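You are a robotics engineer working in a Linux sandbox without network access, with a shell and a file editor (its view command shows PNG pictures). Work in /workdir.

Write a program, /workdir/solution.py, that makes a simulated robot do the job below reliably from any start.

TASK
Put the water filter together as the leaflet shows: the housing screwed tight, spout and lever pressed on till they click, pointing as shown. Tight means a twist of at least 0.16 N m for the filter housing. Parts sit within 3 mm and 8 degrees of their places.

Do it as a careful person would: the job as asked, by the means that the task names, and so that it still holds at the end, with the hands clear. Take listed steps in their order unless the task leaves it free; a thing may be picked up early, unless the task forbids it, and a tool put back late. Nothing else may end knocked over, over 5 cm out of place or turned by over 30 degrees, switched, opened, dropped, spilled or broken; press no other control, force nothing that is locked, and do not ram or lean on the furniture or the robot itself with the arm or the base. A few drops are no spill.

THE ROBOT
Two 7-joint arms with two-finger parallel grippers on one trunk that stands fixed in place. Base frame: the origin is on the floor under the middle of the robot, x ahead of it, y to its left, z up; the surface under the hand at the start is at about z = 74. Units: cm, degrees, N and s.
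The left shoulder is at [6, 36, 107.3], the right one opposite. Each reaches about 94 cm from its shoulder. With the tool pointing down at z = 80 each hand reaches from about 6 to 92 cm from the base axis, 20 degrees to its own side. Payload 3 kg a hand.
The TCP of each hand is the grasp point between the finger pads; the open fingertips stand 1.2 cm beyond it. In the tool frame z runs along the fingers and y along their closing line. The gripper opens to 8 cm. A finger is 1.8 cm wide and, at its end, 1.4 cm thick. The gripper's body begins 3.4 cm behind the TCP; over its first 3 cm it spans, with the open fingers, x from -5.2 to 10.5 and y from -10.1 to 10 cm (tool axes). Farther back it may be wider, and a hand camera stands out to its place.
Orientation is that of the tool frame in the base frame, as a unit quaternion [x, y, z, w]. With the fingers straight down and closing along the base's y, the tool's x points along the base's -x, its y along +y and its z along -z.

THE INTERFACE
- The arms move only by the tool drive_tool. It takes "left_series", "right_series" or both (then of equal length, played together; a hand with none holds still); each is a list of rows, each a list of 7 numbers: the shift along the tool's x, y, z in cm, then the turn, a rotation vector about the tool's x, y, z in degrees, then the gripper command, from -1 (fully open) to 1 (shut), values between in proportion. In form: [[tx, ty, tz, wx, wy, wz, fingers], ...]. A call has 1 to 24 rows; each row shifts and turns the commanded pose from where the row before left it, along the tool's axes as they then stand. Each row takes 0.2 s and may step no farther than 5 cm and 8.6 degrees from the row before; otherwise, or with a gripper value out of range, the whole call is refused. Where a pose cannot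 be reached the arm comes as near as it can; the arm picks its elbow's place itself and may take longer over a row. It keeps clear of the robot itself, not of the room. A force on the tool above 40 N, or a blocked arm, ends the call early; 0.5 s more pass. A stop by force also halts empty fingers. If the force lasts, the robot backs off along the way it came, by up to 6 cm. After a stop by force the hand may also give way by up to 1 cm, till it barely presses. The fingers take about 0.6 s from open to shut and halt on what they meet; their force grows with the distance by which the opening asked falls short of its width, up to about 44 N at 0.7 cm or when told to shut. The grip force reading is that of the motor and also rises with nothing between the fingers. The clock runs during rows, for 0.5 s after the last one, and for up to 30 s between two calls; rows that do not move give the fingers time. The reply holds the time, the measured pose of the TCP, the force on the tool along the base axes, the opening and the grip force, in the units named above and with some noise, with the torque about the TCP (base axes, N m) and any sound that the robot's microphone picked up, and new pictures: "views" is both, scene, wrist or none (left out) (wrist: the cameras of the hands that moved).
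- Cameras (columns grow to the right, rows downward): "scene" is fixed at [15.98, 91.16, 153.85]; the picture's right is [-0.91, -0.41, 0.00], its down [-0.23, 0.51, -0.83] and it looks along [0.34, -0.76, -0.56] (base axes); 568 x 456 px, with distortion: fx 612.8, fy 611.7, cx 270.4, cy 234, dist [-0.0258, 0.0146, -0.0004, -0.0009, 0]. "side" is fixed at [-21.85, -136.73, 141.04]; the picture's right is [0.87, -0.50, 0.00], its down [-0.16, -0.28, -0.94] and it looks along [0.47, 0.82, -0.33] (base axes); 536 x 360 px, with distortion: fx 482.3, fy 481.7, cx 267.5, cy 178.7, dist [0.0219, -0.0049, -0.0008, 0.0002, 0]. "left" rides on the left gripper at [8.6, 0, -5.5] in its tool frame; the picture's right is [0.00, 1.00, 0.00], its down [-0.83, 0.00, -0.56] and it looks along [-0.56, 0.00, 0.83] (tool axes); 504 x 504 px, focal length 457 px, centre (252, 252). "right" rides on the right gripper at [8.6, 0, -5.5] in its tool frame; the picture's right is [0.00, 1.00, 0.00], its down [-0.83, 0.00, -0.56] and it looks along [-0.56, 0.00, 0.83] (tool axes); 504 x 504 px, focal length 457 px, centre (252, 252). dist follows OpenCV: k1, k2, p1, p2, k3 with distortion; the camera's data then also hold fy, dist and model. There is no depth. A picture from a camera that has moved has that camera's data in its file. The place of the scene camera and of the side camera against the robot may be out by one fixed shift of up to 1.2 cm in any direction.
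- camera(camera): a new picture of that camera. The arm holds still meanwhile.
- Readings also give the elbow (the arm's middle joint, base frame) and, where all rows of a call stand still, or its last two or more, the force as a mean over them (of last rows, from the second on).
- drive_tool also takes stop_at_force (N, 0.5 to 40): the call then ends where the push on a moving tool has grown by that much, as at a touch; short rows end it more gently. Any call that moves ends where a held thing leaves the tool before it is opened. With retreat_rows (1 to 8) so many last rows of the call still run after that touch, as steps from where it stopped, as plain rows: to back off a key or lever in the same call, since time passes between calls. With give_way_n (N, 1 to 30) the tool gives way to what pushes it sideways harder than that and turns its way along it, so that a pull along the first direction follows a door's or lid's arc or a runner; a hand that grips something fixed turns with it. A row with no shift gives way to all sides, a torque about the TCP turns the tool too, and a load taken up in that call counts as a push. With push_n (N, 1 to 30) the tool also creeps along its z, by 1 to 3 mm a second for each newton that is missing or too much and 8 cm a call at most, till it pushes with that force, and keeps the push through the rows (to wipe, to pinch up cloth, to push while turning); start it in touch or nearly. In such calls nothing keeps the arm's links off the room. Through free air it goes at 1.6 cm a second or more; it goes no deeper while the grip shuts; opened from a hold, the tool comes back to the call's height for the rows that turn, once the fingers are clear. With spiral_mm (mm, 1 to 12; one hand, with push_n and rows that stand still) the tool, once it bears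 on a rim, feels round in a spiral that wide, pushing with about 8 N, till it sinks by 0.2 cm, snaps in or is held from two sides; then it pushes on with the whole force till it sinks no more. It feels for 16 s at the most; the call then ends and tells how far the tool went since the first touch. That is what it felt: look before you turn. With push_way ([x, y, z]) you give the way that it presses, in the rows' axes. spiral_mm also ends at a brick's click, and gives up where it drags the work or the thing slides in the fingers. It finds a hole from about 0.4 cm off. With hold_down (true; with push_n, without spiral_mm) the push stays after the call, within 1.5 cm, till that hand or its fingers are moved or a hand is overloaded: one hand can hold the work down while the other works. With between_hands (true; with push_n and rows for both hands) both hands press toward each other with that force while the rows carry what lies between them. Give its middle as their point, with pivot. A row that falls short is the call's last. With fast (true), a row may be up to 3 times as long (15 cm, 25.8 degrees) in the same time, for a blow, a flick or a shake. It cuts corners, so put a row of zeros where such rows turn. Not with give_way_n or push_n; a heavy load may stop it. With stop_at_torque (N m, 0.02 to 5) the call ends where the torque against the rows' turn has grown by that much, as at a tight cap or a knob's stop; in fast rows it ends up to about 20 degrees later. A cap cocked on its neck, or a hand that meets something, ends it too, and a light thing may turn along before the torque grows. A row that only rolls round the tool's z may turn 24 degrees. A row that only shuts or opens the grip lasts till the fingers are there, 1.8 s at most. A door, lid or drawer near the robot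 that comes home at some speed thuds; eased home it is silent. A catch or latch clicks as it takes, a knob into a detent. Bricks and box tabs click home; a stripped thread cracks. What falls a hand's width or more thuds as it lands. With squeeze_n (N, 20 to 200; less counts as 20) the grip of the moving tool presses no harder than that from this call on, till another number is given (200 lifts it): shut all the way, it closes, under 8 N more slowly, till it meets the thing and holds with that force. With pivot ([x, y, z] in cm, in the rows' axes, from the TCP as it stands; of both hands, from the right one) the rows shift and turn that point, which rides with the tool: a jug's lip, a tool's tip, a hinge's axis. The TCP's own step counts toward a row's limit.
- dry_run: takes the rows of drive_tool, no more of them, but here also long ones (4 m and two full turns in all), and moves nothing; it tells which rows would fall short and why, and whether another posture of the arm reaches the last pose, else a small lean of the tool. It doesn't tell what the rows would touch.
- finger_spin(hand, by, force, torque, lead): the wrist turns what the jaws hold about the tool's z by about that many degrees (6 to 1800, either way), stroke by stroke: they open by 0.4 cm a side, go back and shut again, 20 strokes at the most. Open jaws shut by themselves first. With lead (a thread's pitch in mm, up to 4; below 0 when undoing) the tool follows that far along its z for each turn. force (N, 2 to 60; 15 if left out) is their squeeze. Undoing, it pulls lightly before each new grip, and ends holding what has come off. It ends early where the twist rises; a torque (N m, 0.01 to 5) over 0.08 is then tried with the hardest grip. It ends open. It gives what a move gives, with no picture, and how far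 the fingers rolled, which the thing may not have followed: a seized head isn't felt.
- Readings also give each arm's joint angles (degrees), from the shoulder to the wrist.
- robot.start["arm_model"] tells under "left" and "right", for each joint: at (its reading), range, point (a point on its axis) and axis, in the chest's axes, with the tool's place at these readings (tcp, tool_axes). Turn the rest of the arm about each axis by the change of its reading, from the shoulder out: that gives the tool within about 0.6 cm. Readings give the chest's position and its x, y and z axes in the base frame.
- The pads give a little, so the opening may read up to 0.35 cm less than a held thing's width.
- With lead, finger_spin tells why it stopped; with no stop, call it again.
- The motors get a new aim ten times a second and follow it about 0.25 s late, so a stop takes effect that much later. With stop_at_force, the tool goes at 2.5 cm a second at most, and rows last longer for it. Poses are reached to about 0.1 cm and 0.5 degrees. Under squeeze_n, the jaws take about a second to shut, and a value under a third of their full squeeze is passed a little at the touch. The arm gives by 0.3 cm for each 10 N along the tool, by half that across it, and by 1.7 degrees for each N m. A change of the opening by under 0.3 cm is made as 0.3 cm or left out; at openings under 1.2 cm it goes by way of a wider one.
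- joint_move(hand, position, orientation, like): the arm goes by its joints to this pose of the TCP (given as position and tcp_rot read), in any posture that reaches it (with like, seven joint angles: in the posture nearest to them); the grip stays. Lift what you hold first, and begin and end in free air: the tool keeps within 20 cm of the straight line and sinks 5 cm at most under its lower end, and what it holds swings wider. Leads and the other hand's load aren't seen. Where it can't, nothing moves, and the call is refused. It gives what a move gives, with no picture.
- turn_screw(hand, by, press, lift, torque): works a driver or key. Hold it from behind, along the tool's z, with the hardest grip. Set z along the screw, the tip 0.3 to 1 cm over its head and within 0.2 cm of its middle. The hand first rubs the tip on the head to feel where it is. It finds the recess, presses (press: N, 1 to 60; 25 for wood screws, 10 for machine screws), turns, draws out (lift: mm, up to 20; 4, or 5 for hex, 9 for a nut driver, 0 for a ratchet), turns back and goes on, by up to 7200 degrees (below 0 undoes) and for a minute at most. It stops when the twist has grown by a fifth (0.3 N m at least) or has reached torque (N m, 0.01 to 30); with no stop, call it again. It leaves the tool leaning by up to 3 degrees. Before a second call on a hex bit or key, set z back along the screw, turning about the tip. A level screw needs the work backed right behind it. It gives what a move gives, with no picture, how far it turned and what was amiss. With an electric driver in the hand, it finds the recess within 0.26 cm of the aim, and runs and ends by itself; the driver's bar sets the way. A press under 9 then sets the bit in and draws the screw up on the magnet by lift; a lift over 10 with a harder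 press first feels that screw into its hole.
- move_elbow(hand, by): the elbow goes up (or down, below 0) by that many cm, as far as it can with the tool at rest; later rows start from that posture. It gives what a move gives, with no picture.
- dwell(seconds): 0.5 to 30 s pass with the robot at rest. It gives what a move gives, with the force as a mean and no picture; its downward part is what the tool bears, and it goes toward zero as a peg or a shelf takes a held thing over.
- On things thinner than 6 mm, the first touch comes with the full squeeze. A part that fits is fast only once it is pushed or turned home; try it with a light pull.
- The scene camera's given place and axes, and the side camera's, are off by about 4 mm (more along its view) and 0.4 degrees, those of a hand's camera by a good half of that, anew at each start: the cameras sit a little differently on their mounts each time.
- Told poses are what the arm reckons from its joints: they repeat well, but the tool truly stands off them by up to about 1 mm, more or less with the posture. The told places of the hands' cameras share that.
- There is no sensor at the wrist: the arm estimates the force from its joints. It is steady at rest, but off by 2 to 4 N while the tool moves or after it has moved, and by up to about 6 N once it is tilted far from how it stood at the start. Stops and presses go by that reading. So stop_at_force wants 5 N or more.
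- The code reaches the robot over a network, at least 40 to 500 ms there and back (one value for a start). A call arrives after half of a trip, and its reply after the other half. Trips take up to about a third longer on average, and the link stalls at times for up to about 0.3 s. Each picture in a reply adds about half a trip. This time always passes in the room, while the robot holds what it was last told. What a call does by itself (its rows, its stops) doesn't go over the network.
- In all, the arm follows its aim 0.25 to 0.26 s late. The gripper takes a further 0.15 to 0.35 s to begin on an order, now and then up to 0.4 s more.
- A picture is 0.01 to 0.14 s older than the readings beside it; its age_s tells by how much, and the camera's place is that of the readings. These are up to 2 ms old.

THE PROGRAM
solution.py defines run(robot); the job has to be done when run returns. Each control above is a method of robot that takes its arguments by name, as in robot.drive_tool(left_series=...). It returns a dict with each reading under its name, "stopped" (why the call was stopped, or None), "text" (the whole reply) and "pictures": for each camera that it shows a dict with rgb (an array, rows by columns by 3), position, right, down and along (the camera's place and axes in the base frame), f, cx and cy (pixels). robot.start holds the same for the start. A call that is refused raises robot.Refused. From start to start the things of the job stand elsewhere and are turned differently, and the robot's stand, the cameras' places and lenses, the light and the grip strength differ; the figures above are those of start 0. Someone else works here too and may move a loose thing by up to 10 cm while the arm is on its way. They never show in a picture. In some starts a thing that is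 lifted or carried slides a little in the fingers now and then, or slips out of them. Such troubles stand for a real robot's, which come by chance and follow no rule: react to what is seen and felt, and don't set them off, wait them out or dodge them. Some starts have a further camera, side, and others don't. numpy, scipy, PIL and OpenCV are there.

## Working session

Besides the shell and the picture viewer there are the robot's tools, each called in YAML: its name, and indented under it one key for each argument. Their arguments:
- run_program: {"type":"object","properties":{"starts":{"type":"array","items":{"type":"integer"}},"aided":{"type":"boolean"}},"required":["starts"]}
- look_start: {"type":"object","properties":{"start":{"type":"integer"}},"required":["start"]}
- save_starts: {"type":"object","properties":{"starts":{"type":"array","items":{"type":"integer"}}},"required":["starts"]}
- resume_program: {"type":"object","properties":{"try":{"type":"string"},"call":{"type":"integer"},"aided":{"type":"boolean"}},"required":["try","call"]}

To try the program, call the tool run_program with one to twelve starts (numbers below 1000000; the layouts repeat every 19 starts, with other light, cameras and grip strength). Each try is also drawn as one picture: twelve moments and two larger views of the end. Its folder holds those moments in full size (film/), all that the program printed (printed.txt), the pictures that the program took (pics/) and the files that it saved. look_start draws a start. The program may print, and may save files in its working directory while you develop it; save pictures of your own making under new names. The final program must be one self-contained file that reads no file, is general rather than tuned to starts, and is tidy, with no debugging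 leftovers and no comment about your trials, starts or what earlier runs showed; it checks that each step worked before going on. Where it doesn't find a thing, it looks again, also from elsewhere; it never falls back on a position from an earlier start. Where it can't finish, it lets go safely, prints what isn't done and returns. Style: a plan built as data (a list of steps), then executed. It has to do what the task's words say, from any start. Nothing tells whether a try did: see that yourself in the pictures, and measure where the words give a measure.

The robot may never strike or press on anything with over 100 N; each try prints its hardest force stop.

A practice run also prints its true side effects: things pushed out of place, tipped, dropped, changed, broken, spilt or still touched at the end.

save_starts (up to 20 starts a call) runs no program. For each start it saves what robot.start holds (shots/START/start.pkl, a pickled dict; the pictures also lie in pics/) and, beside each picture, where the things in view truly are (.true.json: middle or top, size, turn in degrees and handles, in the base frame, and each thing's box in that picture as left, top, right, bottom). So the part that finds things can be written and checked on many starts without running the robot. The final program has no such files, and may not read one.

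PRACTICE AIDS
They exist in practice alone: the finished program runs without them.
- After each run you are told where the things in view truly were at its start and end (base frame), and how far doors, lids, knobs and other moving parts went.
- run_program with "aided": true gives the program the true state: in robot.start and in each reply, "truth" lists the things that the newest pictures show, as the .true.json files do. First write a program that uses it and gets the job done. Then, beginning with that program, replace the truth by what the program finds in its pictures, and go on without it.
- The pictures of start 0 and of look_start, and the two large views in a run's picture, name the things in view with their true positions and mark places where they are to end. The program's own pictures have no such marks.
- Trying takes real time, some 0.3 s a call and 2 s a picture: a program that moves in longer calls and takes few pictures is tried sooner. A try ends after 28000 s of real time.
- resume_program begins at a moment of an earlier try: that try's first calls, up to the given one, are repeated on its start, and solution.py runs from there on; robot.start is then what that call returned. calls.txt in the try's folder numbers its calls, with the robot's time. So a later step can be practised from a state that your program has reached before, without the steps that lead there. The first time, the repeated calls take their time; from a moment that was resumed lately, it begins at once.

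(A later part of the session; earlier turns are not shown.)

```bash
cd /workdir/dev && cat src/g_arm.py src/h_planning.py
```

```text
# ---------------------------------------------------------------- one arm

SLACK = 1.8


class Trouble(Exception):
    """Something did not go as it should. The step may be tried again."""


class Dropped(Trouble):
    """What the hand held has left it."""


class Arm:
    """One arm with its gripper and camera.

    `aim` is where the tool is taken to be, `load` what it holds (in the tool frame) and `grip` how it took that.
    """

    def __init__(self, robot, side):
        start = robot.start
        chest = frame(start["chest position"], np.array(start["chest axes"]).T)
        self.robot, self.side, self.chain = robot, side, Chain(start["arm_model"][side], chest)
        self.park = shift(38, 52 if side == "left" else -52, TABLE + 34) @ DOWN
        self.mount, self.mount_support = CAMERA, 0.7
        self.opening, self.load, self.grip, self.heard = 8.0, None, None, ""
        self.read(start)
        self.aim = self.pose

    def read(self, reply):
        def reading(name):
            return np.array(reply[f"{self.side}_{name}"], float)

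        self.pose = frame(reading("position"), Rotation.from_quat(reading("tcp_rot")).as_matrix())
        self.joints, self.width = reading("joint angles"), float(reading("width"))
        self.heard += str(reply.get("heard") or "")
        stopped = reply.get("stopped")
        if self.load and (self.width < self.opening + 0.05 or "left the tool" in str(stopped)):
            self.aim = self.pose
            raise Dropped(f"a part slipped out of the {self.side} hand")
        return stopped

    @property
    def held(self):
        return self.load.moved(self.aim)

    @property
    def bodies(self):
        return hand(self.width) + [self.load] * bool(self.load)

    def play(self, path, **options):
        """Go through the poses. Gives the reason if the robot stopped early."""
        for begin in range(0, len(path), 24):
            rows = []
            for pose in path[begin:begin + 24]:
                step = (inverse(self.aim) @ pose)[:3, 3]
                rows.append(np.r_[step, rotation_between(self.aim, pose), 1 - self.opening / 4].tolist())
                self.aim = pose
            stopped = self.read(self.robot.drive_tool(**{f"{self.side}_series": rows}, **options))
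            if stopped or "push_n" in options:
                self.aim = self.pose
            if stopped:
                return stopped
        return None

    def follow(self, path):
        """Go through the poses in free air."""
        stopped = self.play(path)
        if stopped or distance(self.pose, self.aim) > 1.5 or angle(self.pose, self.aim) > 4:
            self.aim = self.pose
            raise Trouble(f"the {self.side} arm did not get where it should: {stopped or 'out of reach'}")

    def line(self, goal, stride=4.0):
        self.follow(between(self.aim, goal, stride=stride))

    def feel_to(self, goal, force, last_stride=0.2):
        """Go straight to the goal, slowly at the end, and stop at a touch. Gives the centimetres still to go."""
        path = between(self.aim, goal, stride=last_stride, swing=2.0)
        quick = max(len(path) - int(1.2 / last_stride), 0)
        self.play(path[:quick][::-2][::-1] + path[quick:], stop_at_force=force)
        return distance(self.aim, goal)

    def feel_for_hole(self):
        """From a touch on a rim, circle with a light push downward till the load sinks in."""
        self.play([self.aim] * 3, push_n=8, spiral_mm=4, push_way=(-self.aim[2, :3]).tolist())

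    def roll(self, degrees, stride, wait=0, **options):
        """Turn about the tool's z, after some rows at rest."""
        turns = [self.aim @ turn(Z, part) for part in spread(0, degrees, stride)[1:]]
        return self.play([self.aim] * wait + turns, **options)

    def jaws(self, opening):
        self.opening = float(np.clip(opening, 0, 8))
        self.play([self.aim])

    def close_on(self, name, squeeze=9.0):
        """Shut the jaws by `squeeze` beyond the width of the grip, and check that they meet the part."""
        self.jaws(self.grip.width - squeeze)
        if not max(self.grip.width - 0.45, self.opening + 0.06) < self.width < self.grip.width + 0.25:
            raise Trouble(f"the fingers closed to {self.width:.1f} cm, not on the {name}")

    def let_go(self):
        self.load = None
        self.jaws(self.grip.width + SLACK)

    def jump(self, goal, joints):
        """Go by the joints, into the given posture."""
        try:
            stopped = self.read(self.robot.joint_move(
                hand=self.side, position=goal[:3, 3].tolist(), like=joints.tolist(),
                orientation=Rotation.from_matrix(goal[:3, :3]).as_quat().tolist()))
        except self.robot.Refused as refusal:
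            stopped = str(refusal)
        self.aim = self.pose
        if stopped:
            raise Trouble(f"the {self.side} arm did not get where it should: {stopped}")

    def look(self):
        """Take a picture. The finger pads in it tell how the camera really sits on its mount."""
        picture = self.robot.camera(camera=self.side)["pictures"][self.side]
        axes = Rotation.from_matrix(np.array([picture[name] for name in ("right", "down", "along")]).T)
        self.aim = frame(picture["position"], axes.as_matrix()) @ inverse(CAMERA)
        fingers = Thing(Fingers(self.width), np.eye(4))
        if not self.load and self.mount_support < 0.86:
            doubt = np.array([0.17, 0.17, 0.3, 0.03, 0.03, 0.15])
            seen, support = fit(fingers, [View(picture, CAMERA, [])], [], doubt, CAMERA, solid=False)
            if support > self.mount_support:
                self.mount, self.mount_support = inverse(seen.pose) @ CAMERA, support
        return View(picture, self.aim @ self.mount, [fingers.moved(self.aim)])


# ---------------------------------------------------------------- choosing grips and ways

LOOK_FROM = 7.0
CRUISE = TABLE + 23.0


class Room:
    """What stands on the table: known things, and clutter of which only the rough bulk is known."""

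    def __init__(self, things, clutter):
        self.things, self.clutter = things, clutter
        self.points = np.vstack([np.zeros((0, 3))] + [thing.skin for thing in things])

    @staticmethod
    def least_gaps(points, poses, bodies):
        gaps = np.full(len(poses), 3.0)
        for body in bodies:
            low, high = body.shape.hull.min(0) - 3, body.shape.hull.max(0) + 3
            for k, pose in enumerate(poses):
                local = carry(inverse(pose @ body.pose), points)
                local = local[((local > low) & (local < high)).all(1)]
                if len(local):
                    gaps[k] = min(gaps[k], body.shape.gap(local).min())
        return gaps

    def clearance(self, poses, bodies):
        """How near the bodies, which ride with the tool, come to a known thing at each pose; 3 cm at the most."""
        places = np.reshape(poses, (-1, 4, 4))[:, :3, 3]
        near = ((self.points > places.min(0, initial=999) - 32) & (self.points < places.max(0, initial=-999) + 32)).all(1)
        return self.least_gaps(self.points[near], poses, bodies)

    def arm_clearance(self, chain, joints):
        balls = chain.balls(joints)
        gaps = [thing.gap(balls) for thing in self.things if thing.shape is LEAFLET] + [balls[..., 2] - TABLE - 6]
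        return np.min(gaps, axis=(0, 2)) - 6.0


def lowest(poses, bodies):
    """The height of the lowest point of the bodies at each pose."""
    poses = np.reshape(poses, (-1, 4, 4))
    return (poses[:, 2, :3] @ np.vstack([body.hull for body in bodies]).T).min(1) + poses[:, 2, 3]


def way_across(chain, start, end, joints):
    """Poses that lead from start to end within the joints' ranges, by the shorter turn if it can be, and the postures."""
    short = spin_between(start, end)
    for spin in (short, short - 360 * np.sign(short)):
        path = between(start, end, spin, stride=1.5, swing=3.75)
        postures, spare = chain.follow(path, joints)
        if spare[2:].min(initial=9) > 2:
            return path, postures
    return None, None


def way_by_rows(arm, goal, room):
    """Poses that lead up, across and down to the goal, no higher than the things on the way require."""
    for height in range(0, 22, 2):
        start, end = [at_level(pose, max(arm.aim[2, 3], goal[2, 3]) + height) for pose in (arm.aim, goal)]
        across, postures = way_across(arm.chain, start, end, arm.joints)
        if across is None:
            continue
        checked = [start] * (height > 0) + across[:-1]
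        if (lowest([start] + across, arm.bodies).min() > TABLE + 1
                and room.clearance(checked, arm.bodies).min(initial=3) > 1
                and room.least_gaps(room.clutter, checked, arm.bodies).min(initial=3) > 0
                and room.arm_clearance(arm.chain, postures).min() > 1):
            return between(arm.aim, start, stride=3) + across[::-2][::-1] + between(end, goal, stride=3)
    return None


def way_up(chain, pose, joints, bodies, level, straighten):
    """Poses that lift the bodies to a level and then turn the tool part of the way to pointing down; the last posture."""
    top = raised(pose, max(level - lowest(pose, bodies)[0], 0))
    axis = np.cross(top[:3, 2], -Z)
    turned = frame(top[:3, 3], (turn(unit(axis), straighten * (180 - lean(top))) @ top)[:3, :3])
    path = [pose] + between(pose, top) * (distance(pose, top) > 0.5) + between(top, turned) * (angle(top, turned) > 5)
    postures, spare = chain.follow(path, joints)
    return path, postures[-1], spare[1:].min(initial=9)


def way_by_joints(arm, goal, room):
    """Poses that lead up from the tool and down to the goal, and the posture to swing into between them."""
    bodies, posture, ways = arm.bodies, arm.chain.postures([goal])[0][0], []
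    for level, straighten in itertools.product(CRUISE + np.arange(0, 21, 4), (0.0, 0.6)):
        up, start, spare_up = way_up(arm.chain, arm.aim, arm.joints, bodies, level, straighten)
        down, end, spare_down = way_up(arm.chain, goal, posture, bodies, level, straighten)
        sweep = np.linspace(start, end, 24)
        tools = arm.chain.forward(sweep)[0]
        margin = min(room.clearance(tools[1:-1], bodies).min() - 2.5, room.arm_clearance(arm.chain, sweep).min() - 1,
                     lowest(tools, bodies).min() - TABLE - 12, spare_up, spare_down)
        ways.append((margin, (up[1:], down[::-1], end)))
        if margin > 0:
            break
    return max(ways, key=first)[1]


class Grip(NamedTuple):
    """A way to hold a part: the tool's pose in the part's frame, and the part's width between the pads."""
    tool: np.ndarray
    width: float
    for_seating: bool
    cost: float


def grips(shape, height, width, spins=(0,), tilts=(0,), for_seating=True, cost=0.0, depth=PAD_MIDDLE):
    """The grips at a height on the part's z, `depth` beyond the TCP, that leave the part room in the hand."""
    found = []
    for spin, tilt in itertools.product(spins, tilts):
        tool = shift(z=height) @ turn(Z, spin) @ DOWN @ turn(Y, tilt) @ shift(z=-depth)
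        skin = carry(inverse(tool), shape.skin)
        if PALM.gap(skin).min() > 0.25 and Fingers(width + 0.3).gap(skin).min() > 0.04:
            found.append(Grip(tool, width, for_seating, cost + abs(tilt) / 60))
    return found


class Reach:
    """How well each arm can hold a part at a pose: by each grip, and in each of the part's equal positions."""

    def __init__(self, arms, pose, equals, grips, room):
        self.places = np.array([pose @ equal for equal in equals])
        self.worth, self.joints = {}, {}
        tools = np.array([self.places @ grip.tool for grip in grips]).reshape(-1, 4, 4)
        openings = np.repeat([grip.width + SLACK for grip in grips], len(equals))
        room_left = np.minimum(lowest(tools, hand(8)[:1]) - TABLE - 0.3, 2.0)
        for opening in set(openings):
            room_left[(openings == opening) & (lowest(tools, hand(opening)[1:]) < TABLE - 0.2)] = -1
        spares = {}
        for arm in arms:
            spares[arm], self.joints[arm] = np.full(len(tools), -90.0), np.zeros((len(tools), 7))
            some = room_left > 0.3
            if some.any():
                joints, spare = arm.chain.postures(tools[some])
                spare_above = arm.chain.solve(shift(z=LOOK_FROM) @ tools[some], joints, 4)[1]
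                spares[arm][some] = np.where(room.arm_clearance(arm.chain, joints) > 1, np.minimum(spare, spare_above), -90)
                self.joints[arm][some] = joints
        room_left[np.max(list(spares.values()), axis=0) < 5] = -1
        crowding = np.zeros(len(tools))
        for opening, height in itertools.product(set(openings), (0, 3, 6)):
            some = (openings == opening) & (room_left > 0.3)
            room_left[some] = np.minimum(room_left[some], room.clearance(shift(z=height) @ tools[some], hand(opening)))
            if height == 0:
                crowding[some] = np.clip(1 - Room.least_gaps(room.clutter, tools[some], hand(opening)), 0, 2)
        for arm in arms:
            worth = np.minimum(spares[arm], 30) / 30 + np.sqrt(np.maximum(room_left, 0)) * 1.5 - crowding
            worth -= np.abs(self.joints[arm][:, [2, 4]]).sum(1) / 200
            self.worth[arm] = np.where((spares[arm] >= 5) & (room_left > 0.3), worth, -np.inf).reshape(len(grips), -1)
            self.joints[arm] = self.joints[arm].reshape(len(grips), -1, 7)

    def by_grip(self):
        return np.max([worth.max(1) for worth in self.worth.values()], axis=0)


class Hold:
    """The reach of a part that an arm holds already."""

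    def __init__(self, arm):
        self.places = np.array([arm.held.pose])
        self.worth, self.joints = {arm: np.zeros((1, 1))}, {arm: arm.joints[None, None]}


class Leg(NamedTuple):
    """One carry: the part's pose as it is taken and as it is put down, and whether that is on its seat."""
    worth: float
    arm: Arm
    grip: Grip
    start: np.ndarray
    end: np.ndarray
    to_seat: bool = False


def best_leg(start, end, grips):
    """The best carry between two reaches that needs no change of posture on the way, or None."""
    legs = []
    likeness = np.einsum("sij,eij->se", start.places[:, :3, :3], end.places[:, :3, :3])
    turning = np.degrees(np.arccos(np.clip((likeness - 1) / 2, -1, 1)))
    for arm in start.worth:
        swing = np.abs(start.joints[arm][:, :, None] - end.joints[arm][:, None]).max(-1)
        worth = start.worth[arm][:, :, None] + end.worth[arm][:, None] - swing / 300 - turning / 250
        worth -= np.array([grip.cost for grip in grips])[:, None, None]
        ranked = np.argsort(-worth, axis=None)[:np.isfinite(worth).sum()]
        for rank in np.unique(np.geomspace(1, len(ranked), 12).astype(int)) if len(ranked) else []:
            g, s, e = np.unravel_index(ranked[rank - 1], worth.shape)
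            legs.append((worth[g, s, e], arm, grips[g], start.places[s], end.places[e], start.joints[arm][g, s]))
    for *leg, joints in sorted(legs, key=first, reverse=True):
        leg = Leg(*leg)
        tools = [place @ leg.grip.tool for place in (leg.start, leg.end)]
        level = max(tool[2, 3] for tool in tools) + LOOK_FROM
        if way_across(leg.arm.chain, *[at_level(tool, level) for tool in tools], joints)[0]:
            return leg
    return None


def best_few(grips, worth, count=10):
    order = np.argsort(-(worth - [grip.cost for grip in grips]))
    order = order[np.isfinite(worth[order])]
    return [grips[k] for k in order[::len(order) // count + 1]]


def plan_leg(arms, step, pose, seat, stops, room):
    """The next carry of a part: to its seat if one grip serves both ends, else to a stop for a new grip."""
    def reach(at, grips):
        return Reach(arms, at, step.equals, grips, room)

    seating = [grip for grip in step.grips if grip.for_seating]
    seating = [grip for grip, worth in zip(seating, reach(seat, seating).by_grip()) if np.isfinite(worth)]
    if not seating:
        raise Trouble(f"no arm can reach the seat of the {step.part}")
    at_seat = reach(seat, seating)
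    holder = next((arm for arm in arms if arm.load), None)
    if holder:
        taking, at_start = [holder.grip._replace(tool=inverse(holder.load.pose))], Hold(holder)
        direct = holder.grip.for_seating and best_leg(at_start, reach(seat, taking), taking)
    else:
        direct = best_leg(reach(pose, seating), at_seat, seating)
    if direct:
        return direct._replace(to_seat=True)
    if not holder:
        taking = best_few(step.grips, reach(pose, step.grips).by_grip())
        if not taking:
            raise Trouble(f"no arm can take the {step.part} as it lies")
        at_start = reach(pose, taking)
    seating = best_few(seating, at_seat.by_grip())
    at_seat, routes = reach(seat, seating), []
    for stop in stops:
        leg = best_leg(at_start, reach(stop, taking), taking)
        last = leg and best_leg(reach(stop, seating), at_seat, seating)
        if last:
            routes.append((leg.worth + last.worth - distance(pose, stop) / 40, leg))
        if len(routes) == 6:
            break
    if not routes:
        raise Trouble(f"there is no place to take a new grip on the {step.part}")
    return max(routes, key=first)[1]
```

```bash
cd /workdir/dev && cat src/i_job.py
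```

```text
# ---------------------------------------------------------------- the plan

class Put(NamedTuple):
    """Putting one part in its place."""
    part: str
    seat: np.ndarray        # the part's pose in the frame of what it goes on
    grips: list
    equals: list            # turns after which the part is the same
    looks: tuple            # heights over the seat at which part and seat are compared; nothing touches above the last
    lower_to: float = 0.0   # height over the seat to which it must go without force
    clicks: bool = False    # whether it is then pressed home, or let go
    on: str = "base"
    centre_on: str = None   # a seated part whose top guides this one
    squeeze: float = 9.0    # how far the jaws are asked to shut beyond the part's width

    @property
    def let_go_at(self):
        return 0.0 if self.clicks else self.lower_to

    def __str__(self):
        return f"press the {self.part} on till it clicks" if self.clicks else f"put the {self.part} on"


class Tighten(NamedTuple):
    """Screwing a part down by its knob, pressing on it so that the base does not turn along."""
    part: str
    knob: Grip
    pitch: float            # cm a turn
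    travel: float           # cm from where the thread takes to where the part bears
    push: float             # N
    twist: float            # N m

    def __str__(self):
        return f"screw the {self.part} tight"


SPINS = [turn(Z, spin) for spin in range(0, 360, 15)]


def either_way_up(height):
    return SPINS + [shift(z=height) @ UPSIDE_DOWN @ spin for spin in SPINS]


PLAN = [
    Put("seal", POST @ shift(z=2.6),
        grips(SEAL, 1.05, 2.6) + grips(SEAL, 1.4, 2.6, tilts=(-45,), for_seating=False),
        either_way_up(1.2), looks=(5.3, 3.7), lower_to=1.45, squeeze=0.35),
    Put("cartridge", POST @ shift(z=3.8),
        grips(CARTRIDGE, 4.2, 3.4) + grips(CARTRIDGE, 5.9, 3.4, tilts=(-45, -50), for_seating=False),
        either_way_up(7.3), looks=(4.2, 2.5)),
    Put("sleeve", POST @ shift(z=2.6),
        grips(SLEEVE, 5.4, 5.0) + grips(SLEEVE, 6.8, 5.0, tilts=(-45, -55), for_seating=False),
        either_way_up(8.4), looks=(10.8, 9.0), centre_on="cartridge"),
    Put("stopper", POST @ shift(z=10.1), grips(STOPPER, 2.4, 1.8), SPINS, looks=(3.6, 1.6), centre_on="cartridge"),
    Put("housing", POST @ shift(z=3.4),
        grips(HOUSING, 12.2, 3.8)
        + grips(HOUSING, 12.35, 3.8, tilts=(-45, -55, -65, -78, -90), for_seating=False, depth=0.5)
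        + grips(HOUSING, 12.35, 3.8, tilts=(45, 55, 65), for_seating=False, depth=0.5, cost=0.7),
        SPINS, looks=(11.2, 1.1)),
    Tighten("housing", first(grips(HOUSING, 12.4, 3.8)), pitch=0.3, travel=0.75, push=16, twist=0.3),
    Put("spout", SOCKET @ shift(z=3.1),
        grips(SPOUT, 8.4, 0.9, tilts=(0, -6, 6, -12, 12))
        + grips(SPOUT, 8.4, 0.9, spins=(-15, 15, 165, 195), tilts=(0, -12, 12), cost=2.0),
        [UPRIGHT], looks=(4.0, 2.1), lower_to=0.25, clicks=True),
    Put("lever", STEM @ shift(z=3.15),
        grips(LEVER, 1.35, 2.5, spins=range(0, 360, 6), tilts=(-35, -30, -25, 0, 15, 20, 25, 30)),
        [UPRIGHT], looks=(3.8, 1.6), lower_to=0.75, clicks=True),
]

STATIONS = [[(side, x, y * sign, pitch) for side, sign in (("left", 1), ("right", -1)) for x, y, pitch in places]
            for places in ([(34, 33, 20), (34, 6, 20), (52, 16, 14)], [(30, 18, 8), (44, 42, 10), (58, 4, 4), (58, 30, 8)])]
LIFT = 2.2
FOUND = 1.1


def station(x, y, pitch, height=50.0):
    """The tool pose that holds the camera over a point of the table, pitched forward."""
    return shift(x, y, TABLE + height) @ turn(Y, -pitch) @ DOWN @ turn(Z, 90) @ inverse(CAMERA)


# ---------------------------------------------------------------- carrying it out

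class Job:
    def __init__(self, robot):
        self.arms = {side: Arm(robot, side) for side in ("left", "right")}
        self.things, self.seated, self.unsure = {}, [], set(KINDS)
        self.leaflets, self.clutter, self.top, self.sought = [], np.zeros((0, 3)), None, None
        self.turned = 0.0

    # -- knowing where things are

    def others(self, *names):
        return [thing for name, thing in self.things.items() if name not in names]

    def room(self, *without):
        return Room(self.others(*without) + self.leaflets, self.clutter)

    def note(self, name, thing):
        """Record where a thing is. What is seated rides with the base."""
        if name == "base" and self.seated:
            motion = thing.pose @ inverse(self.things["base"].pose)
            self.things.update({part: self.things[part].moved(motion) for part in self.seated})
        self.things[name] = thing
        self.unsure.discard(name)

    def survey(self, stations):
        """Look over the whole table with both hands."""
        views = []
        for side, *place in stations:
            arm = self.use(self.arms[side])
            self.swing(arm, station(*place))
            views.append(arm.look())
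        search = Search(views, [])
        self.top, self.leaflets = search.table_top(), search.leaflets()
        search.account_for(*self.leaflets)
        self.recognise(search, self.top)
        self.clutter = search.clutter(self.top)

    def recognise(self, search, area):
        """Check the things that the views should show, and search the area for those that are missing."""
        loose = [name for name in KINDS if name not in self.seated]
        for name in loose:
            thing = self.things.get(name)
            if thing is not None and any(view.shows(view.project(thing.hull)).mean() > 0.8 for view in search.views):
                score, seen = Search(search.views, self.others(name)).judge(thing)
                self.unsure.add(name)
                if score > FOUND:
                    self.note(name, seen)
        search.account_for(*self.others(*self.unsure))
        for name in [name for name in loose if name in self.unsure]:
            score, thing = 0.0, None
            if name == "spout" and "stand" in self.things:
                score, thing = search.judge(Thing(SPOUT, self.things["stand"].pose @ IN_STAND))
            if score < FOUND:
                score, thing = search.find(KINDS[name], area)
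            if score > FOUND:
                self.note(name, thing)
                search.account_for(thing)

    def look_for(self, name):
        """Look from above round where the thing was last, then over the whole table, then from other places."""
        self.sought = name
        if name in self.things:
            x, y, _ = self.things[name].middle
            arm = self.use(self.holder or self.arms["left" if y > 0 else "right"])
            views = []
            for side in (-7, 7):
                self.swing(arm, station(np.clip(x - 14, 30, 58), y + side, 16, 44))
                views.append(arm.look())
            near = np.hypot(GROUND[..., 0] - x, GROUND[..., 1] - y) < 25
            self.recognise(Search(views, self.leaflets), self.top & near)
        for stations in STATIONS:
            if name in self.unsure:
                self.survey(stations)
        if name in self.unsure:
            raise Trouble(f"the {name} is not to be seen")

    # -- getting about

    @property
    def holder(self):
        return next((arm for arm in self.arms.values() if arm.load), None)

    def use(self, arm):
        """Get the other arm out of this one's way."""
        for other in self.arms.values():
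            if other is not arm and distance(other.aim, other.park) > 3:
                self.swing(other, other.park)
        return arm

    def swing(self, arm, goal):
        """Go to the goal by the joints, high above everything."""
        if self.top is None and arm.aim[2, 3] < CRUISE + 9:
            arm.line(at_level(arm.aim, CRUISE + 10))
        up, down, joints = way_by_joints(arm, goal, self.room())
        arm.follow(up)
        arm.jump(down[0], joints)
        arm.follow(down[1:])

    def carry_to(self, arm, place):
        """Bring what the arm holds to the place, low over the table if it can be."""
        goal = place @ inverse(arm.load.pose)
        path = way_by_rows(self.use(arm), goal, self.room())
        if path is None:
            self.swing(arm, goal)
        else:
            arm.follow(path)

    def stops(self, name, here):
        """Poses in which a part can stand by itself, the nearest first."""
        if name == "spout":
            yield from [self.things["stand"].pose @ STAND_HOLE @ turn(Z, yaw) for yaw in range(0, 360, 30)]
            return
        kind = KINDS[name]
        inland = cv2.distanceTransform(self.top.astype(np.uint8), cv2.DIST_L2, 3) * CELL > 8
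        spots = GROUND[::8, ::8][inland[::8, ::8]]
        spots = spots[np.argsort(np.linalg.norm(spots - here, axis=1))]
        taken = np.vstack([self.room(name).points, self.clutter])[:, :2]
        rest = resting(kind.shape, UPRIGHT)[0]
        needed = np.abs(carry(rest, kind.shape.hull)[:, :2]).max() + 3.5
        for spot in spots[:120]:
            if np.linalg.norm(taken - spot[:2], axis=1).min() > needed:
                yield from [frame(spot) @ turn(Z, yaw) @ rest for yaw in range(0, 1 if kind.round else 360, 60)]

    # -- taking a part

    def take(self, step, leg):
        """Go to the part, look at it from close by, grip it and lift it a little."""
        arm, name, grip = self.use(leg.arm), step.part, leg.grip
        self.swing(arm, raised(leg.start @ grip.tool, LOOK_FROM))
        arm.grip = grip
        arm.let_go()
        search = Search([arm.look()], self.others(name))
        score, thing = search.judge(Thing(KINDS[name].shape, leg.start), np.array([0.3, 0.3, 0.02, 0.2, 0.2, 3.0]))
        self.unsure.add(name)
        if score < (0.8 if name == self.sought else 1.05):
            raise Trouble(f"the {name} is not where it was")
        tool = thing.pose @ grip.tool
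        tool = raised(tool, max(TABLE + 0.12 - lowest(tool, hand(arm.width))[0], 0))
        arm.line(raised(tool, LOOK_FROM - 2.5))
        if arm.feel_to(tool, 8, 0.25) > 0.3:
            raise Trouble(f"the hand met something on its way to the {name}")
        arm.close_on(name, step.squeeze)
        self.note(name, thing)
        del self.things[name]
        load = Thing(rubber_seal(arm.width + 0.04) if name == "seal" else thing.shape, inverse(arm.aim) @ thing.pose)
        arm.load = load.moved(shift(y=-carry(load.pose, carry(grip.tool, PAD_MIDDLE * Z))[1]))
        if name == "spout" and lean(thing.pose) < 10:
            self.draw_from_stand(step, arm)
        else:
            arm.line(raised(arm.aim, LIFT), stride=0.75)
            self.see_load(arm, arm.look())

    def draw_from_stand(self, step, arm):
        """Set the spout upright in its hole, so that it does not jam, and see that the stand stays behind."""
        peg = carry(arm.held.pose, 0.7 * Z)
        upright = frame(peg - 0.7 * Z) @ turn(Z, heading(arm.held.pose)) @ inverse(arm.load.pose)
        arm.follow(between(arm.aim, upright, swing=1.0) + between(upright, raised(upright, LIFT), stride=0.4))
        view = arm.look()
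        self.see_load(arm, view)
        if "stand" in self.things:
            search = Search([view], self.others("stand") + [arm.held])
            stays, comes = [search.judge(self.things["stand"].moved(shift(z=z))) for z in (0, LIFT)]
            if comes[0] > stays[0]:
                arm.feel_to(upright, 6)
                self.release(step, arm)
                raise Trouble("the stand came up with the spout")
            self.note("stand", stays[1])

    def see_load(self, arm, view):
        """Find how the part sits in the fingers now: as before, or slid or swung in them."""
        hinge, search = arm.aim @ shift(z=PAD_MIDDLE), Search([view], self.others())
        score, kept = search.judge(arm.held, np.array([0.06, 0.02, 0.01, 0.5, 0.7, 1.5]), hinge)
        loose = np.array([0.25, 0.03, 0.3, 0.6, 5.0, 2.0])
        better, slid = max([search.judge(arm.held.moved(shift(z=-drop)), loose, hinge) for drop in (0, 0.8, 1.6, 2.4)],
                           key=first)
        if better > score + 0.08 and (distance(slid.pose, kept.pose) > 0.4 or better > score + 0.25):
            score, kept = better, slid
        arm.load = kept.moved(inverse(arm.aim))
        return score

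    # -- putting it down

    def seat_of(self, step):
        seat = self.things[step.on].pose @ step.seat
        if step.centre_on:
            guide = self.things[step.centre_on]
            seat[:2, 3] = carry(guide.pose, guide.shape.hull[:, 2].max() * Z)[:2]
        return seat

    def see_support(self, name, view, others, doubt):
        """Find the base or the stand in a close view."""
        thing, support = fit(self.things[name], [view], self.others(name) + others,
                             np.array([doubt, doubt, 0, 0, 0, 5 * doubt]))
        if support < 0.3:
            self.unsure.add(name)
            raise Trouble(f"the {name} is not where it was")
        self.note(name, thing)

    def tool_for(self, step, arm, place):
        """The tool pose that puts the held part at the place, with no needless turn of a round one."""
        if KINDS[step.part].round:
            place = place @ turn(Z, -heading(inverse(arm.held.pose) @ place))
        return place @ inverse(arm.load.pose)

    def release(self, step, arm):
        self.note(step.part, Thing(KINDS[step.part].shape, arm.held.pose))
        arm.let_go()
        arm.line(raised(arm.aim, LOOK_FROM), stride=1.5)

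    def set_down(self, step, leg):
        """Stand the part at a stop and let go of it."""
        arm = leg.arm
        if step.part == "spout":
            self.insert(step._replace(on="stand", seat=inverse(self.things["stand"].pose) @ leg.end, lower_to=0.1), leg)
        else:
            self.carry_to(arm, raised(leg.end, 2.0))
            self.see_load(arm, arm.look())
            tool = self.tool_for(step, arm, leg.end)
            arm.line(raised(tool, 1.2))
            arm.feel_to(raised(tool, -0.3), 5, 0.12)
        self.release(step, arm)

    def line_up(self, step, arm):
        """Compare part and seat in pictures from lower and lower, till the part is right above it."""
        for number, height in enumerate(step.looks + step.looks[-1:] * 2):
            if number:
                tool = raised(self.tool_for(step, arm, self.seat_of(step)), height)
                arm.line(at_level(tool, max(tool[2, 3], arm.aim[2, 3] - 0.5)))
                if arm.aim[2, 3] > tool[2, 3] + 0.05 and arm.feel_to(tool, 6, 0.25) > 0.3:
                    raise Trouble(f"the {step.part} met something above its seat")
            view = arm.look()
            self.see_support(step.on, view, [arm.held], 0.12 if number else 0.35)
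            self.see_load(arm, view)
            miss = carry(inverse(self.seat_of(step)), arm.held.pose[:3, 3])[:2]
            if number and np.linalg.norm(miss) < 0.1 and lean(arm.held.pose) < 1.0:
                return

    def insert(self, step, leg):
        """Carry the part over its seat, line it up and lower it, feeling for the way in if it meets a rim."""
        arm = leg.arm
        self.carry_to(arm, raised(leg.end, step.looks[0] - step.let_go_at))
        self.line_up(step, arm)
        tool = self.tool_for(step, arm, self.seat_of(step))
        arm.line(raised(tool, step.looks[-1] - 0.1))
        if arm.feel_to(raised(tool, step.lower_to), 6, 0.15) > 0.3:
            arm.feel_for_hole()
        if arm.aim[2, 3] > tool[2, 3] + step.lower_to + 0.3:
            raise Trouble(f"the {step.part} does not go down to its seat")

    def click(self, step, arm):
        for force in (26, 34):
            if not arm.heard:
                arm.play([raised(arm.aim, -0.08 * k) for k in range(1, 25)], stop_at_force=force)
        if not arm.heard:
            raise Trouble(f"the {step.part} does not click")

    def seat(self, step, leg):
        """Put the part on its seat, let go and look whether it sits there."""
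        arm, name = leg.arm, step.part
        arm.heard = ""
        self.insert(step, leg)
        if step.clicks:
            self.click(step, arm)
        self.release(step, arm)
        self.things[name] = Thing(KINDS[name].shape, self.seat_of(step))
        self.seated.append(name)
        self.check_seat(name, arm.look(), 0.2)

    def check_seat(self, name, view, doubt):
        self.see_support("base", view, [], doubt)
        score, thing = Search([view], []).judge(self.things[name], np.array([0.08, 0.08, 0.15, 0.5, 0.5, 3.0]))
        self.note(name, thing)

    def put(self, step):
        """Do what the part needs next: look for it, take it, or put it down. True once it is seated."""
        name, arm = step.part, self.holder
        if self.unsure & {"base", name}:
            self.look_for(min(self.unsure & {"base", name}))
        elif name not in self.seated:
            here = arm.held if arm else self.things[name]
            leg = plan_leg(list(self.arms.values()), step, here.pose, raised(self.seat_of(step), step.let_go_at),
                           self.stops(name, here.middle), self.room(name))
            (self.take if not arm else self.seat if leg.to_seat else self.set_down)(step, leg)
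        return name in self.seated

    # -- screwing

    def knob_of(self, step, arm):
        """The tool pose on the knob of the part as far as it is screwed down, with the wrist as it stands."""
        seat = next(other.seat for other in PLAN if other.part == step.part)
        tool = raised(self.things["base"].pose @ seat, -step.pitch * self.turned / 360) @ step.knob.tool
        return tool @ turn(Z, heading(inverse(tool) @ arm.aim))

    def grip_anew(self, step, arm):
        """Turn the open hand back as far as the wrist goes, clear of the part, and grip the knob."""
        arm.line(raised(self.knob_of(step, arm), 0.5))
        arm.roll(arm.chain.low[6] + 12 - arm.joints[6], 22)
        arm.line(self.knob_of(step, arm))
        arm.close_on(step.part)

    def tighten(self, step):
        """Turn the part in strokes, slowly near the end, till two strokes in a row meet the twist."""
        if "base" in self.unsure:
            self.look_for("base")
        part = self.things[step.part]
        arm = min(self.arms.values(), key=lambda arm: distance(arm.aim, part.pose))
        arm.grip = step.knob
        if distance(arm.aim, raised(self.knob_of(step, arm), LOOK_FROM)) > 3:
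            leg = best_leg(*[Reach([arm], part.pose, SPINS, [step.knob], self.room(step.part))] * 2, [step.knob])
            self.swing(self.use(arm), raised(leg.start @ step.knob.tool, LOOK_FROM))
            arm.let_go()
            self.see_support("base", arm.look(), [], 0.35)
        self.grip_anew(step, arm)
        expected, firm_strokes = 360 * step.travel / step.pitch, 0
        while firm_strokes < 2:
            if self.turned > expected + 400:
                raise Trouble(f"the {step.part} does not get tight")
            if arm.chain.high[6] - arm.joints[6] < 30:
                arm.play([raised(arm.aim, 0.05 * step.push * (firm_strokes == 0))])
                arm.let_go()
                arm.aim = arm.pose
                self.grip_anew(step, arm)
            free_run, before = expected - 140 - self.turned, arm.joints[6]
            rate, stroke = (2, 20) if firm_strokes else (4, 80) if free_run < 30 else (10, min(free_run, 200))
            stopped = arm.roll(min(stroke, arm.chain.high[6] - 8 - before), rate, wait=4,
                               push_n=step.push, stop_at_torque=step.twist)
            self.turned += arm.joints[6] - before
            firm_strokes = firm_strokes + 1 if stopped else 0
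        arm.let_go()
        arm.line(raised(arm.aim, LOOK_FROM), stride=1.5)
        self.things[step.part] = part.moved(shift(z=-step.travel))
        self.check_seat(step.part, arm.look(), 0.5)
        return True

    # -- going through the plan

    def recover(self, step, trouble):
        """Note what has become unsure, and back off upward."""
        if isinstance(trouble, Dropped):
            self.things[step.part], self.holder.load = Thing(KINDS[step.part].shape, self.holder.held.pose), None
            self.unsure.add(step.part)
        for arm in self.arms.values():
            if arm.aim[2, 3] < CRUISE:
                if arm.grip and not arm.load:
                    arm.let_go()
                arm.line(raised(arm.aim, 4), stride=1.5)

    def do(self, step):
        work, troubles = self.put if isinstance(step, Put) else self.tighten, 0
        while True:
            try:
                if work(step):
                    return
            except Trouble as trouble:
                troubles += 1
                if troubles > 6:
                    raise
                self.recover(step, trouble)


def run(robot):
    job = Job(robot)
    job.survey(STATIONS[0])
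    for step in PLAN:
        job.do(step)
    for arm in job.arms.values():
        job.use(arm)
```

```bash
cd /workdir/dev && cat tail.py build.sh n.sh ed.py lib.py rp.py q9.py q10.py; ls; ls ../tries 2>/dev/null | tail -20; ls ..
```

```text
# ---- development logging
import pickle, time, traceback
np.set_printoptions(precision=2, suppress=True, linewidth=200)
_LOG, _NOTES, _ST = [], [], {'t': 0, 'truth': {}}
_CEN={'seal':('rubber seal',(0,0,.6)),'cartridge':('carbon cartridge',(0,0,3.65)),'sleeve':('pleated sleeve',(0,0,4.2)),'stopper':('cartridge stopper',(0,0,1.3)),'housing':('filter housing',(0,0,6.5)),'spout':('filter spout',(2.45,0,5.87)),'lever':('filter lever',(0,-1.05,.9)),'base':('water filter base',(0,.9,2.9)),'stand':('spout stand',(0,0,1.35))}
def _say(*a): _NOTES.append(f"{len(_LOG)-1:3d} {_ST['t']:6.1f} "+' '.join(str(x) for x in a))
def _err(name, thing):
    t=_ST['truth'].get(_CEN[name][0]); c=carry(thing.pose,_CEN[name][1]); s=f"{name} {c} h{heading(thing.pose):.1f} l{lean(thing.pose):.1f}"
    return s+(f" ERR {c-t['centre']} true yaw {t['yaw']} tilt {t['tilt']}" if t else '')
def _inhand(o):
    j=_ST.get('job')
    if not j or 'left_position' not in o: return
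    for h,a in j.arms.items():
        if a.load is None: _ST.pop(h,None); continue
        n=next((n for n,k in KINDS.items() if k.shape is a.load.shape),'seal'); t=[t for t in o.get('truth') or [] if t['name']==_CEN[n][0]]
        if not t: continue
        p=carry(inverse(frame(o[h+'_position'],Rotation.from_quat(o[h+'_tcp_rot']).as_matrix())),t[0]['centre'])
        p0=_ST.get(h,carry(a.load.pose,_CEN[n][1]))
        if np.linalg.norm(p-p0)>.25: _say('  SLID',n,p-p0,'tilt',t[0]['tilt'],'z',t[0]['centre'][2],'w',o[h+'_width']); p0=p
        _ST[h]=p0
def _moved(o):
    j=_ST.get('job'); last=_ST.setdefault('last',{})
    for t in o.get('truth') or []:
        if 'tilt' not in t or 'centre' not in t or t['name'].startswith('divider') or t['name']=='leaflet': continue
        p=last.get(t['name']); last[t['name']]=t
        if p is None: continue
        near=min([np.linalg.norm(np.subtract(o[h+'_position'],t['centre'])) for h in('left','right') if h+'_position' in o] or [0])
        held=j and any(a.load is not None and _CEN[next((n for n,k in KINDS.items() if k.shape is a.load.shape),'seal')][0]==t['name'] for a in j.arms.values())
        d=np.subtract(t['centre'],p['centre'])
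        if not held and (np.linalg.norm(d)>1.6 or abs(t['tilt']-p['tilt'])>10): _say('  MOVED',t['name'],d,'to',t['centre'],'tilt',t['tilt'],'dyaw',wrap(t['yaw']-p['yaw']),'hand',round(near))
    _ST['now']=last
def _state():
    n=_ST.get('now',{}); b=n.get('water filter base')
    if not b: return ''
    B=frame(b['centre'])@turn(Z,b['yaw'])@frame(-np.array(_CEN['base'][1]))
    return f"base {b['centre'][:2]} {b['yaw']} "+' '.join(f"{k} {carry(inverse(B),n[v[0]]['centre']).round(1)} y{wrap(n[v[0]]['yaw']-b['yaw']):.0f} t{n[v[0]]['tilt']}" for k,v in _CEN.items() if k==_ST.get('part') and v[0] in n)
class _Proxy:
    def __init__(s, robot): s._r = robot; s.start = robot.start; s.Refused = robot.Refused; _LOG.append(('start', {}, dict(robot.start)))
    def __getattr__(s, name):
        def call(**kw):
            try: o = getattr(s._r, name)(**kw)
            except s.Refused as e: _LOG.append((name, kw, str(e))); _say('REFUSED',name,e); raise
            _LOG.append((name, kw, dict(o))); _ST['t']=o.get('time_s',_ST['t'])
            if name=='camera': _ST['truth']={t['name']:t for t in o.get('truth') or [] if 'centre' in t}
            _inhand(o); _moved(o)
            h='left' if 'left_series' in kw or kw.get('hand')=='left' else 'right'
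            if o.get('stopped') or o.get('heard') or 'push_n' in kw: _say('   *',name,{k:v for k,v in kw.items() if 'series' not in k and k not in('position','like','orientation')},'|',str(o.get('stopped'))[:70],'| heard',o.get('heard'),'z',o[h+'_position'][2],'F',o[h+'_contact_force'],'T',o[h+'_wrist_torque'],'w',o[h+'_width'],'j7',o[h+'_joint angles'][6],_state())
            return o
        return call
def _wrap(cls,name,after=None,before=None):
    f=getattr(cls,name)
    def g(*a,**k):
        if before: before(*a,**k)
        try: r=f(*a,**k)
        except Trouble as e:
            if not getattr(e,'said',0): _say('TROUBLE in',name,e); e.said=1
            raise
        if after: after(r,*a,**k)
        return r
    setattr(cls,name,g)
_fit=fit
def fit(*a,**k):
    r=_fit(*a,**k); _ST['sup']=r[1]; return r
_wrap(Search,'judge',lambda r,*a,**k:_ST.update(score=r[0]))
_wrap(Job,'note',lambda r,j,n,t:_say('  note',_err(n,t),f"sup {_ST.get('sup',0):.2f} score {_ST.get('score',0):.2f}"))
_wrap(Job,'see_load',lambda r,j,arm,*a:_say('  load',_err(next((n for n,k in KINDS.items() if k.shape is arm.load.shape),'seal'),arm.held),f"sup {r:.2f} w {arm.width} inhand {arm.load.pose[:3,3]}"))
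_wrap(Job,'take',lambda r,j,s,leg:None,lambda j,s,leg:_say('TAKE',s.part,leg.arm.side,'tilt',round(lean(leg.grip.tool@DOWN)),'worth',round(leg.worth,1)))
for _n in 'survey look_for set_down seat tighten click check_seat'.split(): _wrap(Job,_n,None,lambda *a,_n=_n,**k:_say(_n.upper()))
_wrap(Job,'put');_wrap(Job,'do',None,lambda j,s:_ST.update(job=j,part=s.part))
_run = run
def run(robot):
    try: _run(_Proxy(robot))
    except Exception: print(traceback.format_exc()[-100:]); _say(traceback.format_exc())
    finally: pickle.dump(_LOG, open('log.pkl', 'wb')); open('notes.txt','w').write('\n'.join(_NOTES)+'\n')
#!/bin/bash
cd /workdir/dev; if [ "$1" = final ]; then cat src/*.py > ../solution.py; else cat src/*.py tail.py > ../solution.py; fi
python -c "import ast;ast.parse(open('/workdir/solution.py').read())"; wc -l ../solution.py
#!/bin/bash
# n.sh run-dir [pattern]: condensed notes
cat /workdir/runs/$1/notes.txt | sed 's/drive_tool//; s/stopped in row//; s/stop_at_//; s/(right hand)//; s/(left hand)//; s/the torque grew by.*| heard/TQ |/; s/the force on the tool changed.*| heard/FO |/; s/heard None//; s/true yaw/Y/; s/| None//g; s/, .push_way.: [^]]*]//' | grep -E "${2:-.}" | cut -c1-${3:-230}
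def sub(f,a,b):
    f='/workdir/dev/src/'+f;s=open(f).read();assert s.count(a)==1,(f,a,s.count(a));open(f,'w').write(s.replace(a,b))
def cut(f,a,b,new):
    f='/workdir/dev/src/'+f;s=open(f).read();i=s.index(a);j=s.index(b,i) if b else len(s);open(f,'w').write(s[:i]+new+s[j:])
import sys,glob,pickle,time,os
from PIL import Image
SRC=sorted(glob.glob('/workdir/dev/src/*.py'))
exec(compile(''.join(open(f).read() for f in SRC),'/workdir/dev/all.py','exec'))
open('/workdir/dev/all.py','w').write(''.join(open(f).read() for f in SRC))
np.set_printoptions(precision=3,suppress=True,linewidth=190)
def told(pic): return frame(pic['position'],Rotation.from_matrix(np.array([pic['right'],pic['down'],pic['along']]).T).as_matrix())
def tcp(st,h): return frame(st[h+'_position'],Rotation.from_quat(st[h+'_tcp_rot']).as_matrix())
def tile(ims,cols,out='/workdir/dev/m1.png'):
    h=max(i.shape[0] for i in ims);w=max(i.shape[1] for i in ims);M=np.zeros((h*((len(ims)+cols-1)//cols),w*cols,3),np.uint8)
    for k,i in enumerate(ims): M[(k//cols)*h:(k//cols)*h+i.shape[0],(k%cols)*w:(k%cols)*w+i.shape[1]]=i
    Image.fromarray(M).save(out)
def overlay(view,things,others=(),size=500,crop=True,solid=True,gamma=.8):
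    P=[];C=[]
    for j,t in enumerate(things):
        p=carry(t.pose,t.shape.edges(carry(inverse(t.pose),view.eye))[0]);s=view.shows(view.project(p),0)
        for b in list(others)+view.in_front+list(things)*solid: s[s]=~b.hides(p[s],view.eye)
        P.append(view.project(p[s]));C+=[[(0,255,0),(255,0,255),(255,255,0),(0,255,255)][j%4]]*s.sum()
    P=np.vstack(P);lo=np.zeros(2);n=504
    if crop and len(P):
        n=int(min(504,np.ptp(P,axis=0).max()+24));lo=np.clip(np.round((P.min(0)+P.max(0)-n)/2),0,504-n)
    x,y=lo.astype(int);k=size/n
    im=cv2.resize((255*(view.rgb[y:y+n,x:x+n]/255.)**gamma).astype(np.uint8),(size,size),interpolation=cv2.INTER_CUBIC if k>1 else cv2.INTER_AREA)
    for q,c in zip(P,C): cv2.circle(im,tuple(np.round(((q-lo+.5)*k-.5)*16).astype(int)),13,c,-1,cv2.LINE_AA,4)
    return np.ascontiguousarray(im[::-1,::-1])
NAMES={'rubber seal':SEAL,'carbon cartridge':CARTRIDGE,'pleated sleeve':SLEEVE,'cartridge stopper':STOPPER,'filter housing':HOUSING,'filter spout':SPOUT,'filter lever':LEVER,'water filter base':BASE,'spout stand':STAND}
CEN={'rubber seal':(0,0,.6),'carbon cartridge':(0,0,3.65),'pleated sleeve':(0,0,4.2),'cartridge stopper':(0,0,1.3),'filter housing':(0,0,6.5),'filter spout':(2.45,0,5.87),'filter lever':(0,-1.05,.9),'water filter base':(0,.9,2.9),'spout stand':(0,0,1.35)}
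def trues(truth): return {t['name']:Thing(NAMES[t['name']],frame(t['centre'])@turn(Z,t['yaw'])@turn(Y,t['tilt'])@frame(-np.array(CEN[t['name']]))) for t in truth if t['name'] in NAMES}
def loadviews(*files):
    L=sum([pickle.load(open(f if '/' in f else f'/workdir/runs/{f}/log.pkl','rb')) for f in files],[]);best={'left':(0,CAMERA),'right':(0,CAMERA)};out=[]
    for n,h,st,pic in L:
        if best[h][0]<.88:
            f,s=fit(Thing(Fingers(st[h+'_width']),np.eye(4)),[View(pic,CAMERA,[])],[],np.array([.17,.17,.3,.03,.03,.15]),CAMERA,solid=False)
            if s>max(.75,best[h][0]): best[h]=(s,inverse(f.pose)@CAMERA)
    for n,h,st,pic in L:
        tool=told(pic)@inverse(CAMERA);v=View(pic,tool@best[h][1],[Thing(Fingers(st[h+'_width']),tool)]);v.name,v.h,v.st,v.tool=n,h,st,tool;v.T=trues(st.get('truth') or []);out.append(v)
    return out
import json
def layout(s):
    T={}
    for k in(s%19,s%19+19):
        for f in glob.glob(f'/workdir/shots/{k}/pics/*.true.json'):
            j=json.load(open(f));j=j['things'] if isinstance(j,dict) else j
            T.update({x.shape:x for x in trues([t for t in j if 'centre' in t]).values()})
    return T
PAL={'table':(200,180,130),'pale':(255,255,255),'glass':(120,220,220),'blue':(0,0,255),'red':(255,0,0),'wood':(150,80,0),'dark':(70,0,90)}
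def paintpic(v,op=None):
    im=np.zeros((504,504,3),np.uint8)
    for k,c in PAL.items(): im[v.paints&PAINTS[k]>0]=c
    if op is not None: im[~op]//=3
    return im[::-1,::-1]
# replay helpers: views(run) gives View objects for all camera calls
exec(open('/workdir/dev/lib.py').read())
def load(run): return pickle.load(open(f'/workdir/runs/{run}/log.pkl','rb'))
class Done(BaseException): pass
class Replay:
    class Refused(Exception): pass
    def __init__(s,L,upto=None): s.L=L;s.k=0;s.start=L[0][2];s.upto=upto or len(L)-1
    def __getattr__(s,name):
        def call(**kw):
            s.k+=1
            if s.k>s.upto or s.L[s.k][0]!=name: raise Done((s.k,name))
            if isinstance(s.L[s.k][2],str): raise s.Refused(s.L[s.k][2])
            return s.L[s.k][2]
        return call
def views(run):
    L=load(run);R=Replay(L);A={h:Arm(R,h) for h in('left','right')};out={}
    for k,(n,kw,o) in enumerate(L):
        if isinstance(o,dict) and 'left_position' in o: last=o
        if n=='camera':
            a=A[kw['camera']];a.load=None;a.read(last);a.load=None if float(last[a.side+'_gripper_force'])<3 else 1;R.k=k-1;v=a.look();v.T={t.shape:t for t in trues([t for t in o.get('truth') or [] if 'centre' in t]).values()};v.tool=a.aim;v.o=last;v.h=a.side;v.w=a.width;out[k]=v
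    return out
# replays a run through the dev build, to catch crashes in the logging
import sys,os,pickle
os.chdir('/tmp'); G={}; exec(compile(open('/workdir/solution.py').read(),'solution.py','exec'),G)
L=pickle.load(open(f'/workdir/runs/{sys.argv[1]}/log.pkl','rb'))
class Done(BaseException): pass
class R:
    class Refused(Exception): pass
    start=L[0][2];k=0
    def __getattr__(s,name):
        def call(**kw):
            R.k+=1
            if R.k>=len(L) or L[R.k][0]!=name: raise Done((R.k,name))
            if isinstance(L[R.k][2],str): raise R.Refused(L[R.k][2])
            return L[R.k][2]
        return call
try: G['run'](R())
except Done as d: print('diverged',d)
print(''.join(open('/tmp/notes.txt').readlines()[-int(sys.argv[2]):]))
exec(open('/workdir/dev/rp.py').read())
ims=[]
for r,ks in(('026_start63',(196,201,206,214)),('026_start61',(195,200,205,211))):
    V=views(r);print(list(V)[-8:])
    for k in ks:
        k=min(V,key=lambda j:abs(j-k));v=V[k];ims.append(overlay(v,[v.T[LEVER]],size=480,crop=True,gamma=.6))
tile(ims,4)
all.py
build.sh
c1.py
col.py
e1.py
e2.py
e3.py
ed.py
exp_head.py
g1.py
g2.py
g3.py
geo.py
head0.py
k1.py
k2.py
k3.py
k4.py
k5.py
k6.py
k7.py
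k8.py
k9.py
leaf_all.png
lib.py
list.py
list.txt
m1.png
m2.png
mont.py
mountL1.npy
n.sh
o1.txt
o2.txt
old
p1.py
q1.py
q10.py
q2.py
q3.py
q4.py
q5.py
q6.py
q7.py
q8.py
q9.py
rp.py
src
src_v1
t1.py
t2.py
t3.py
t4.py
t5.py
t6.py
t7.py
t8.py
t9.py
tail.py
v0.py
dev
pics
runs
shots
solution.py
start0
```

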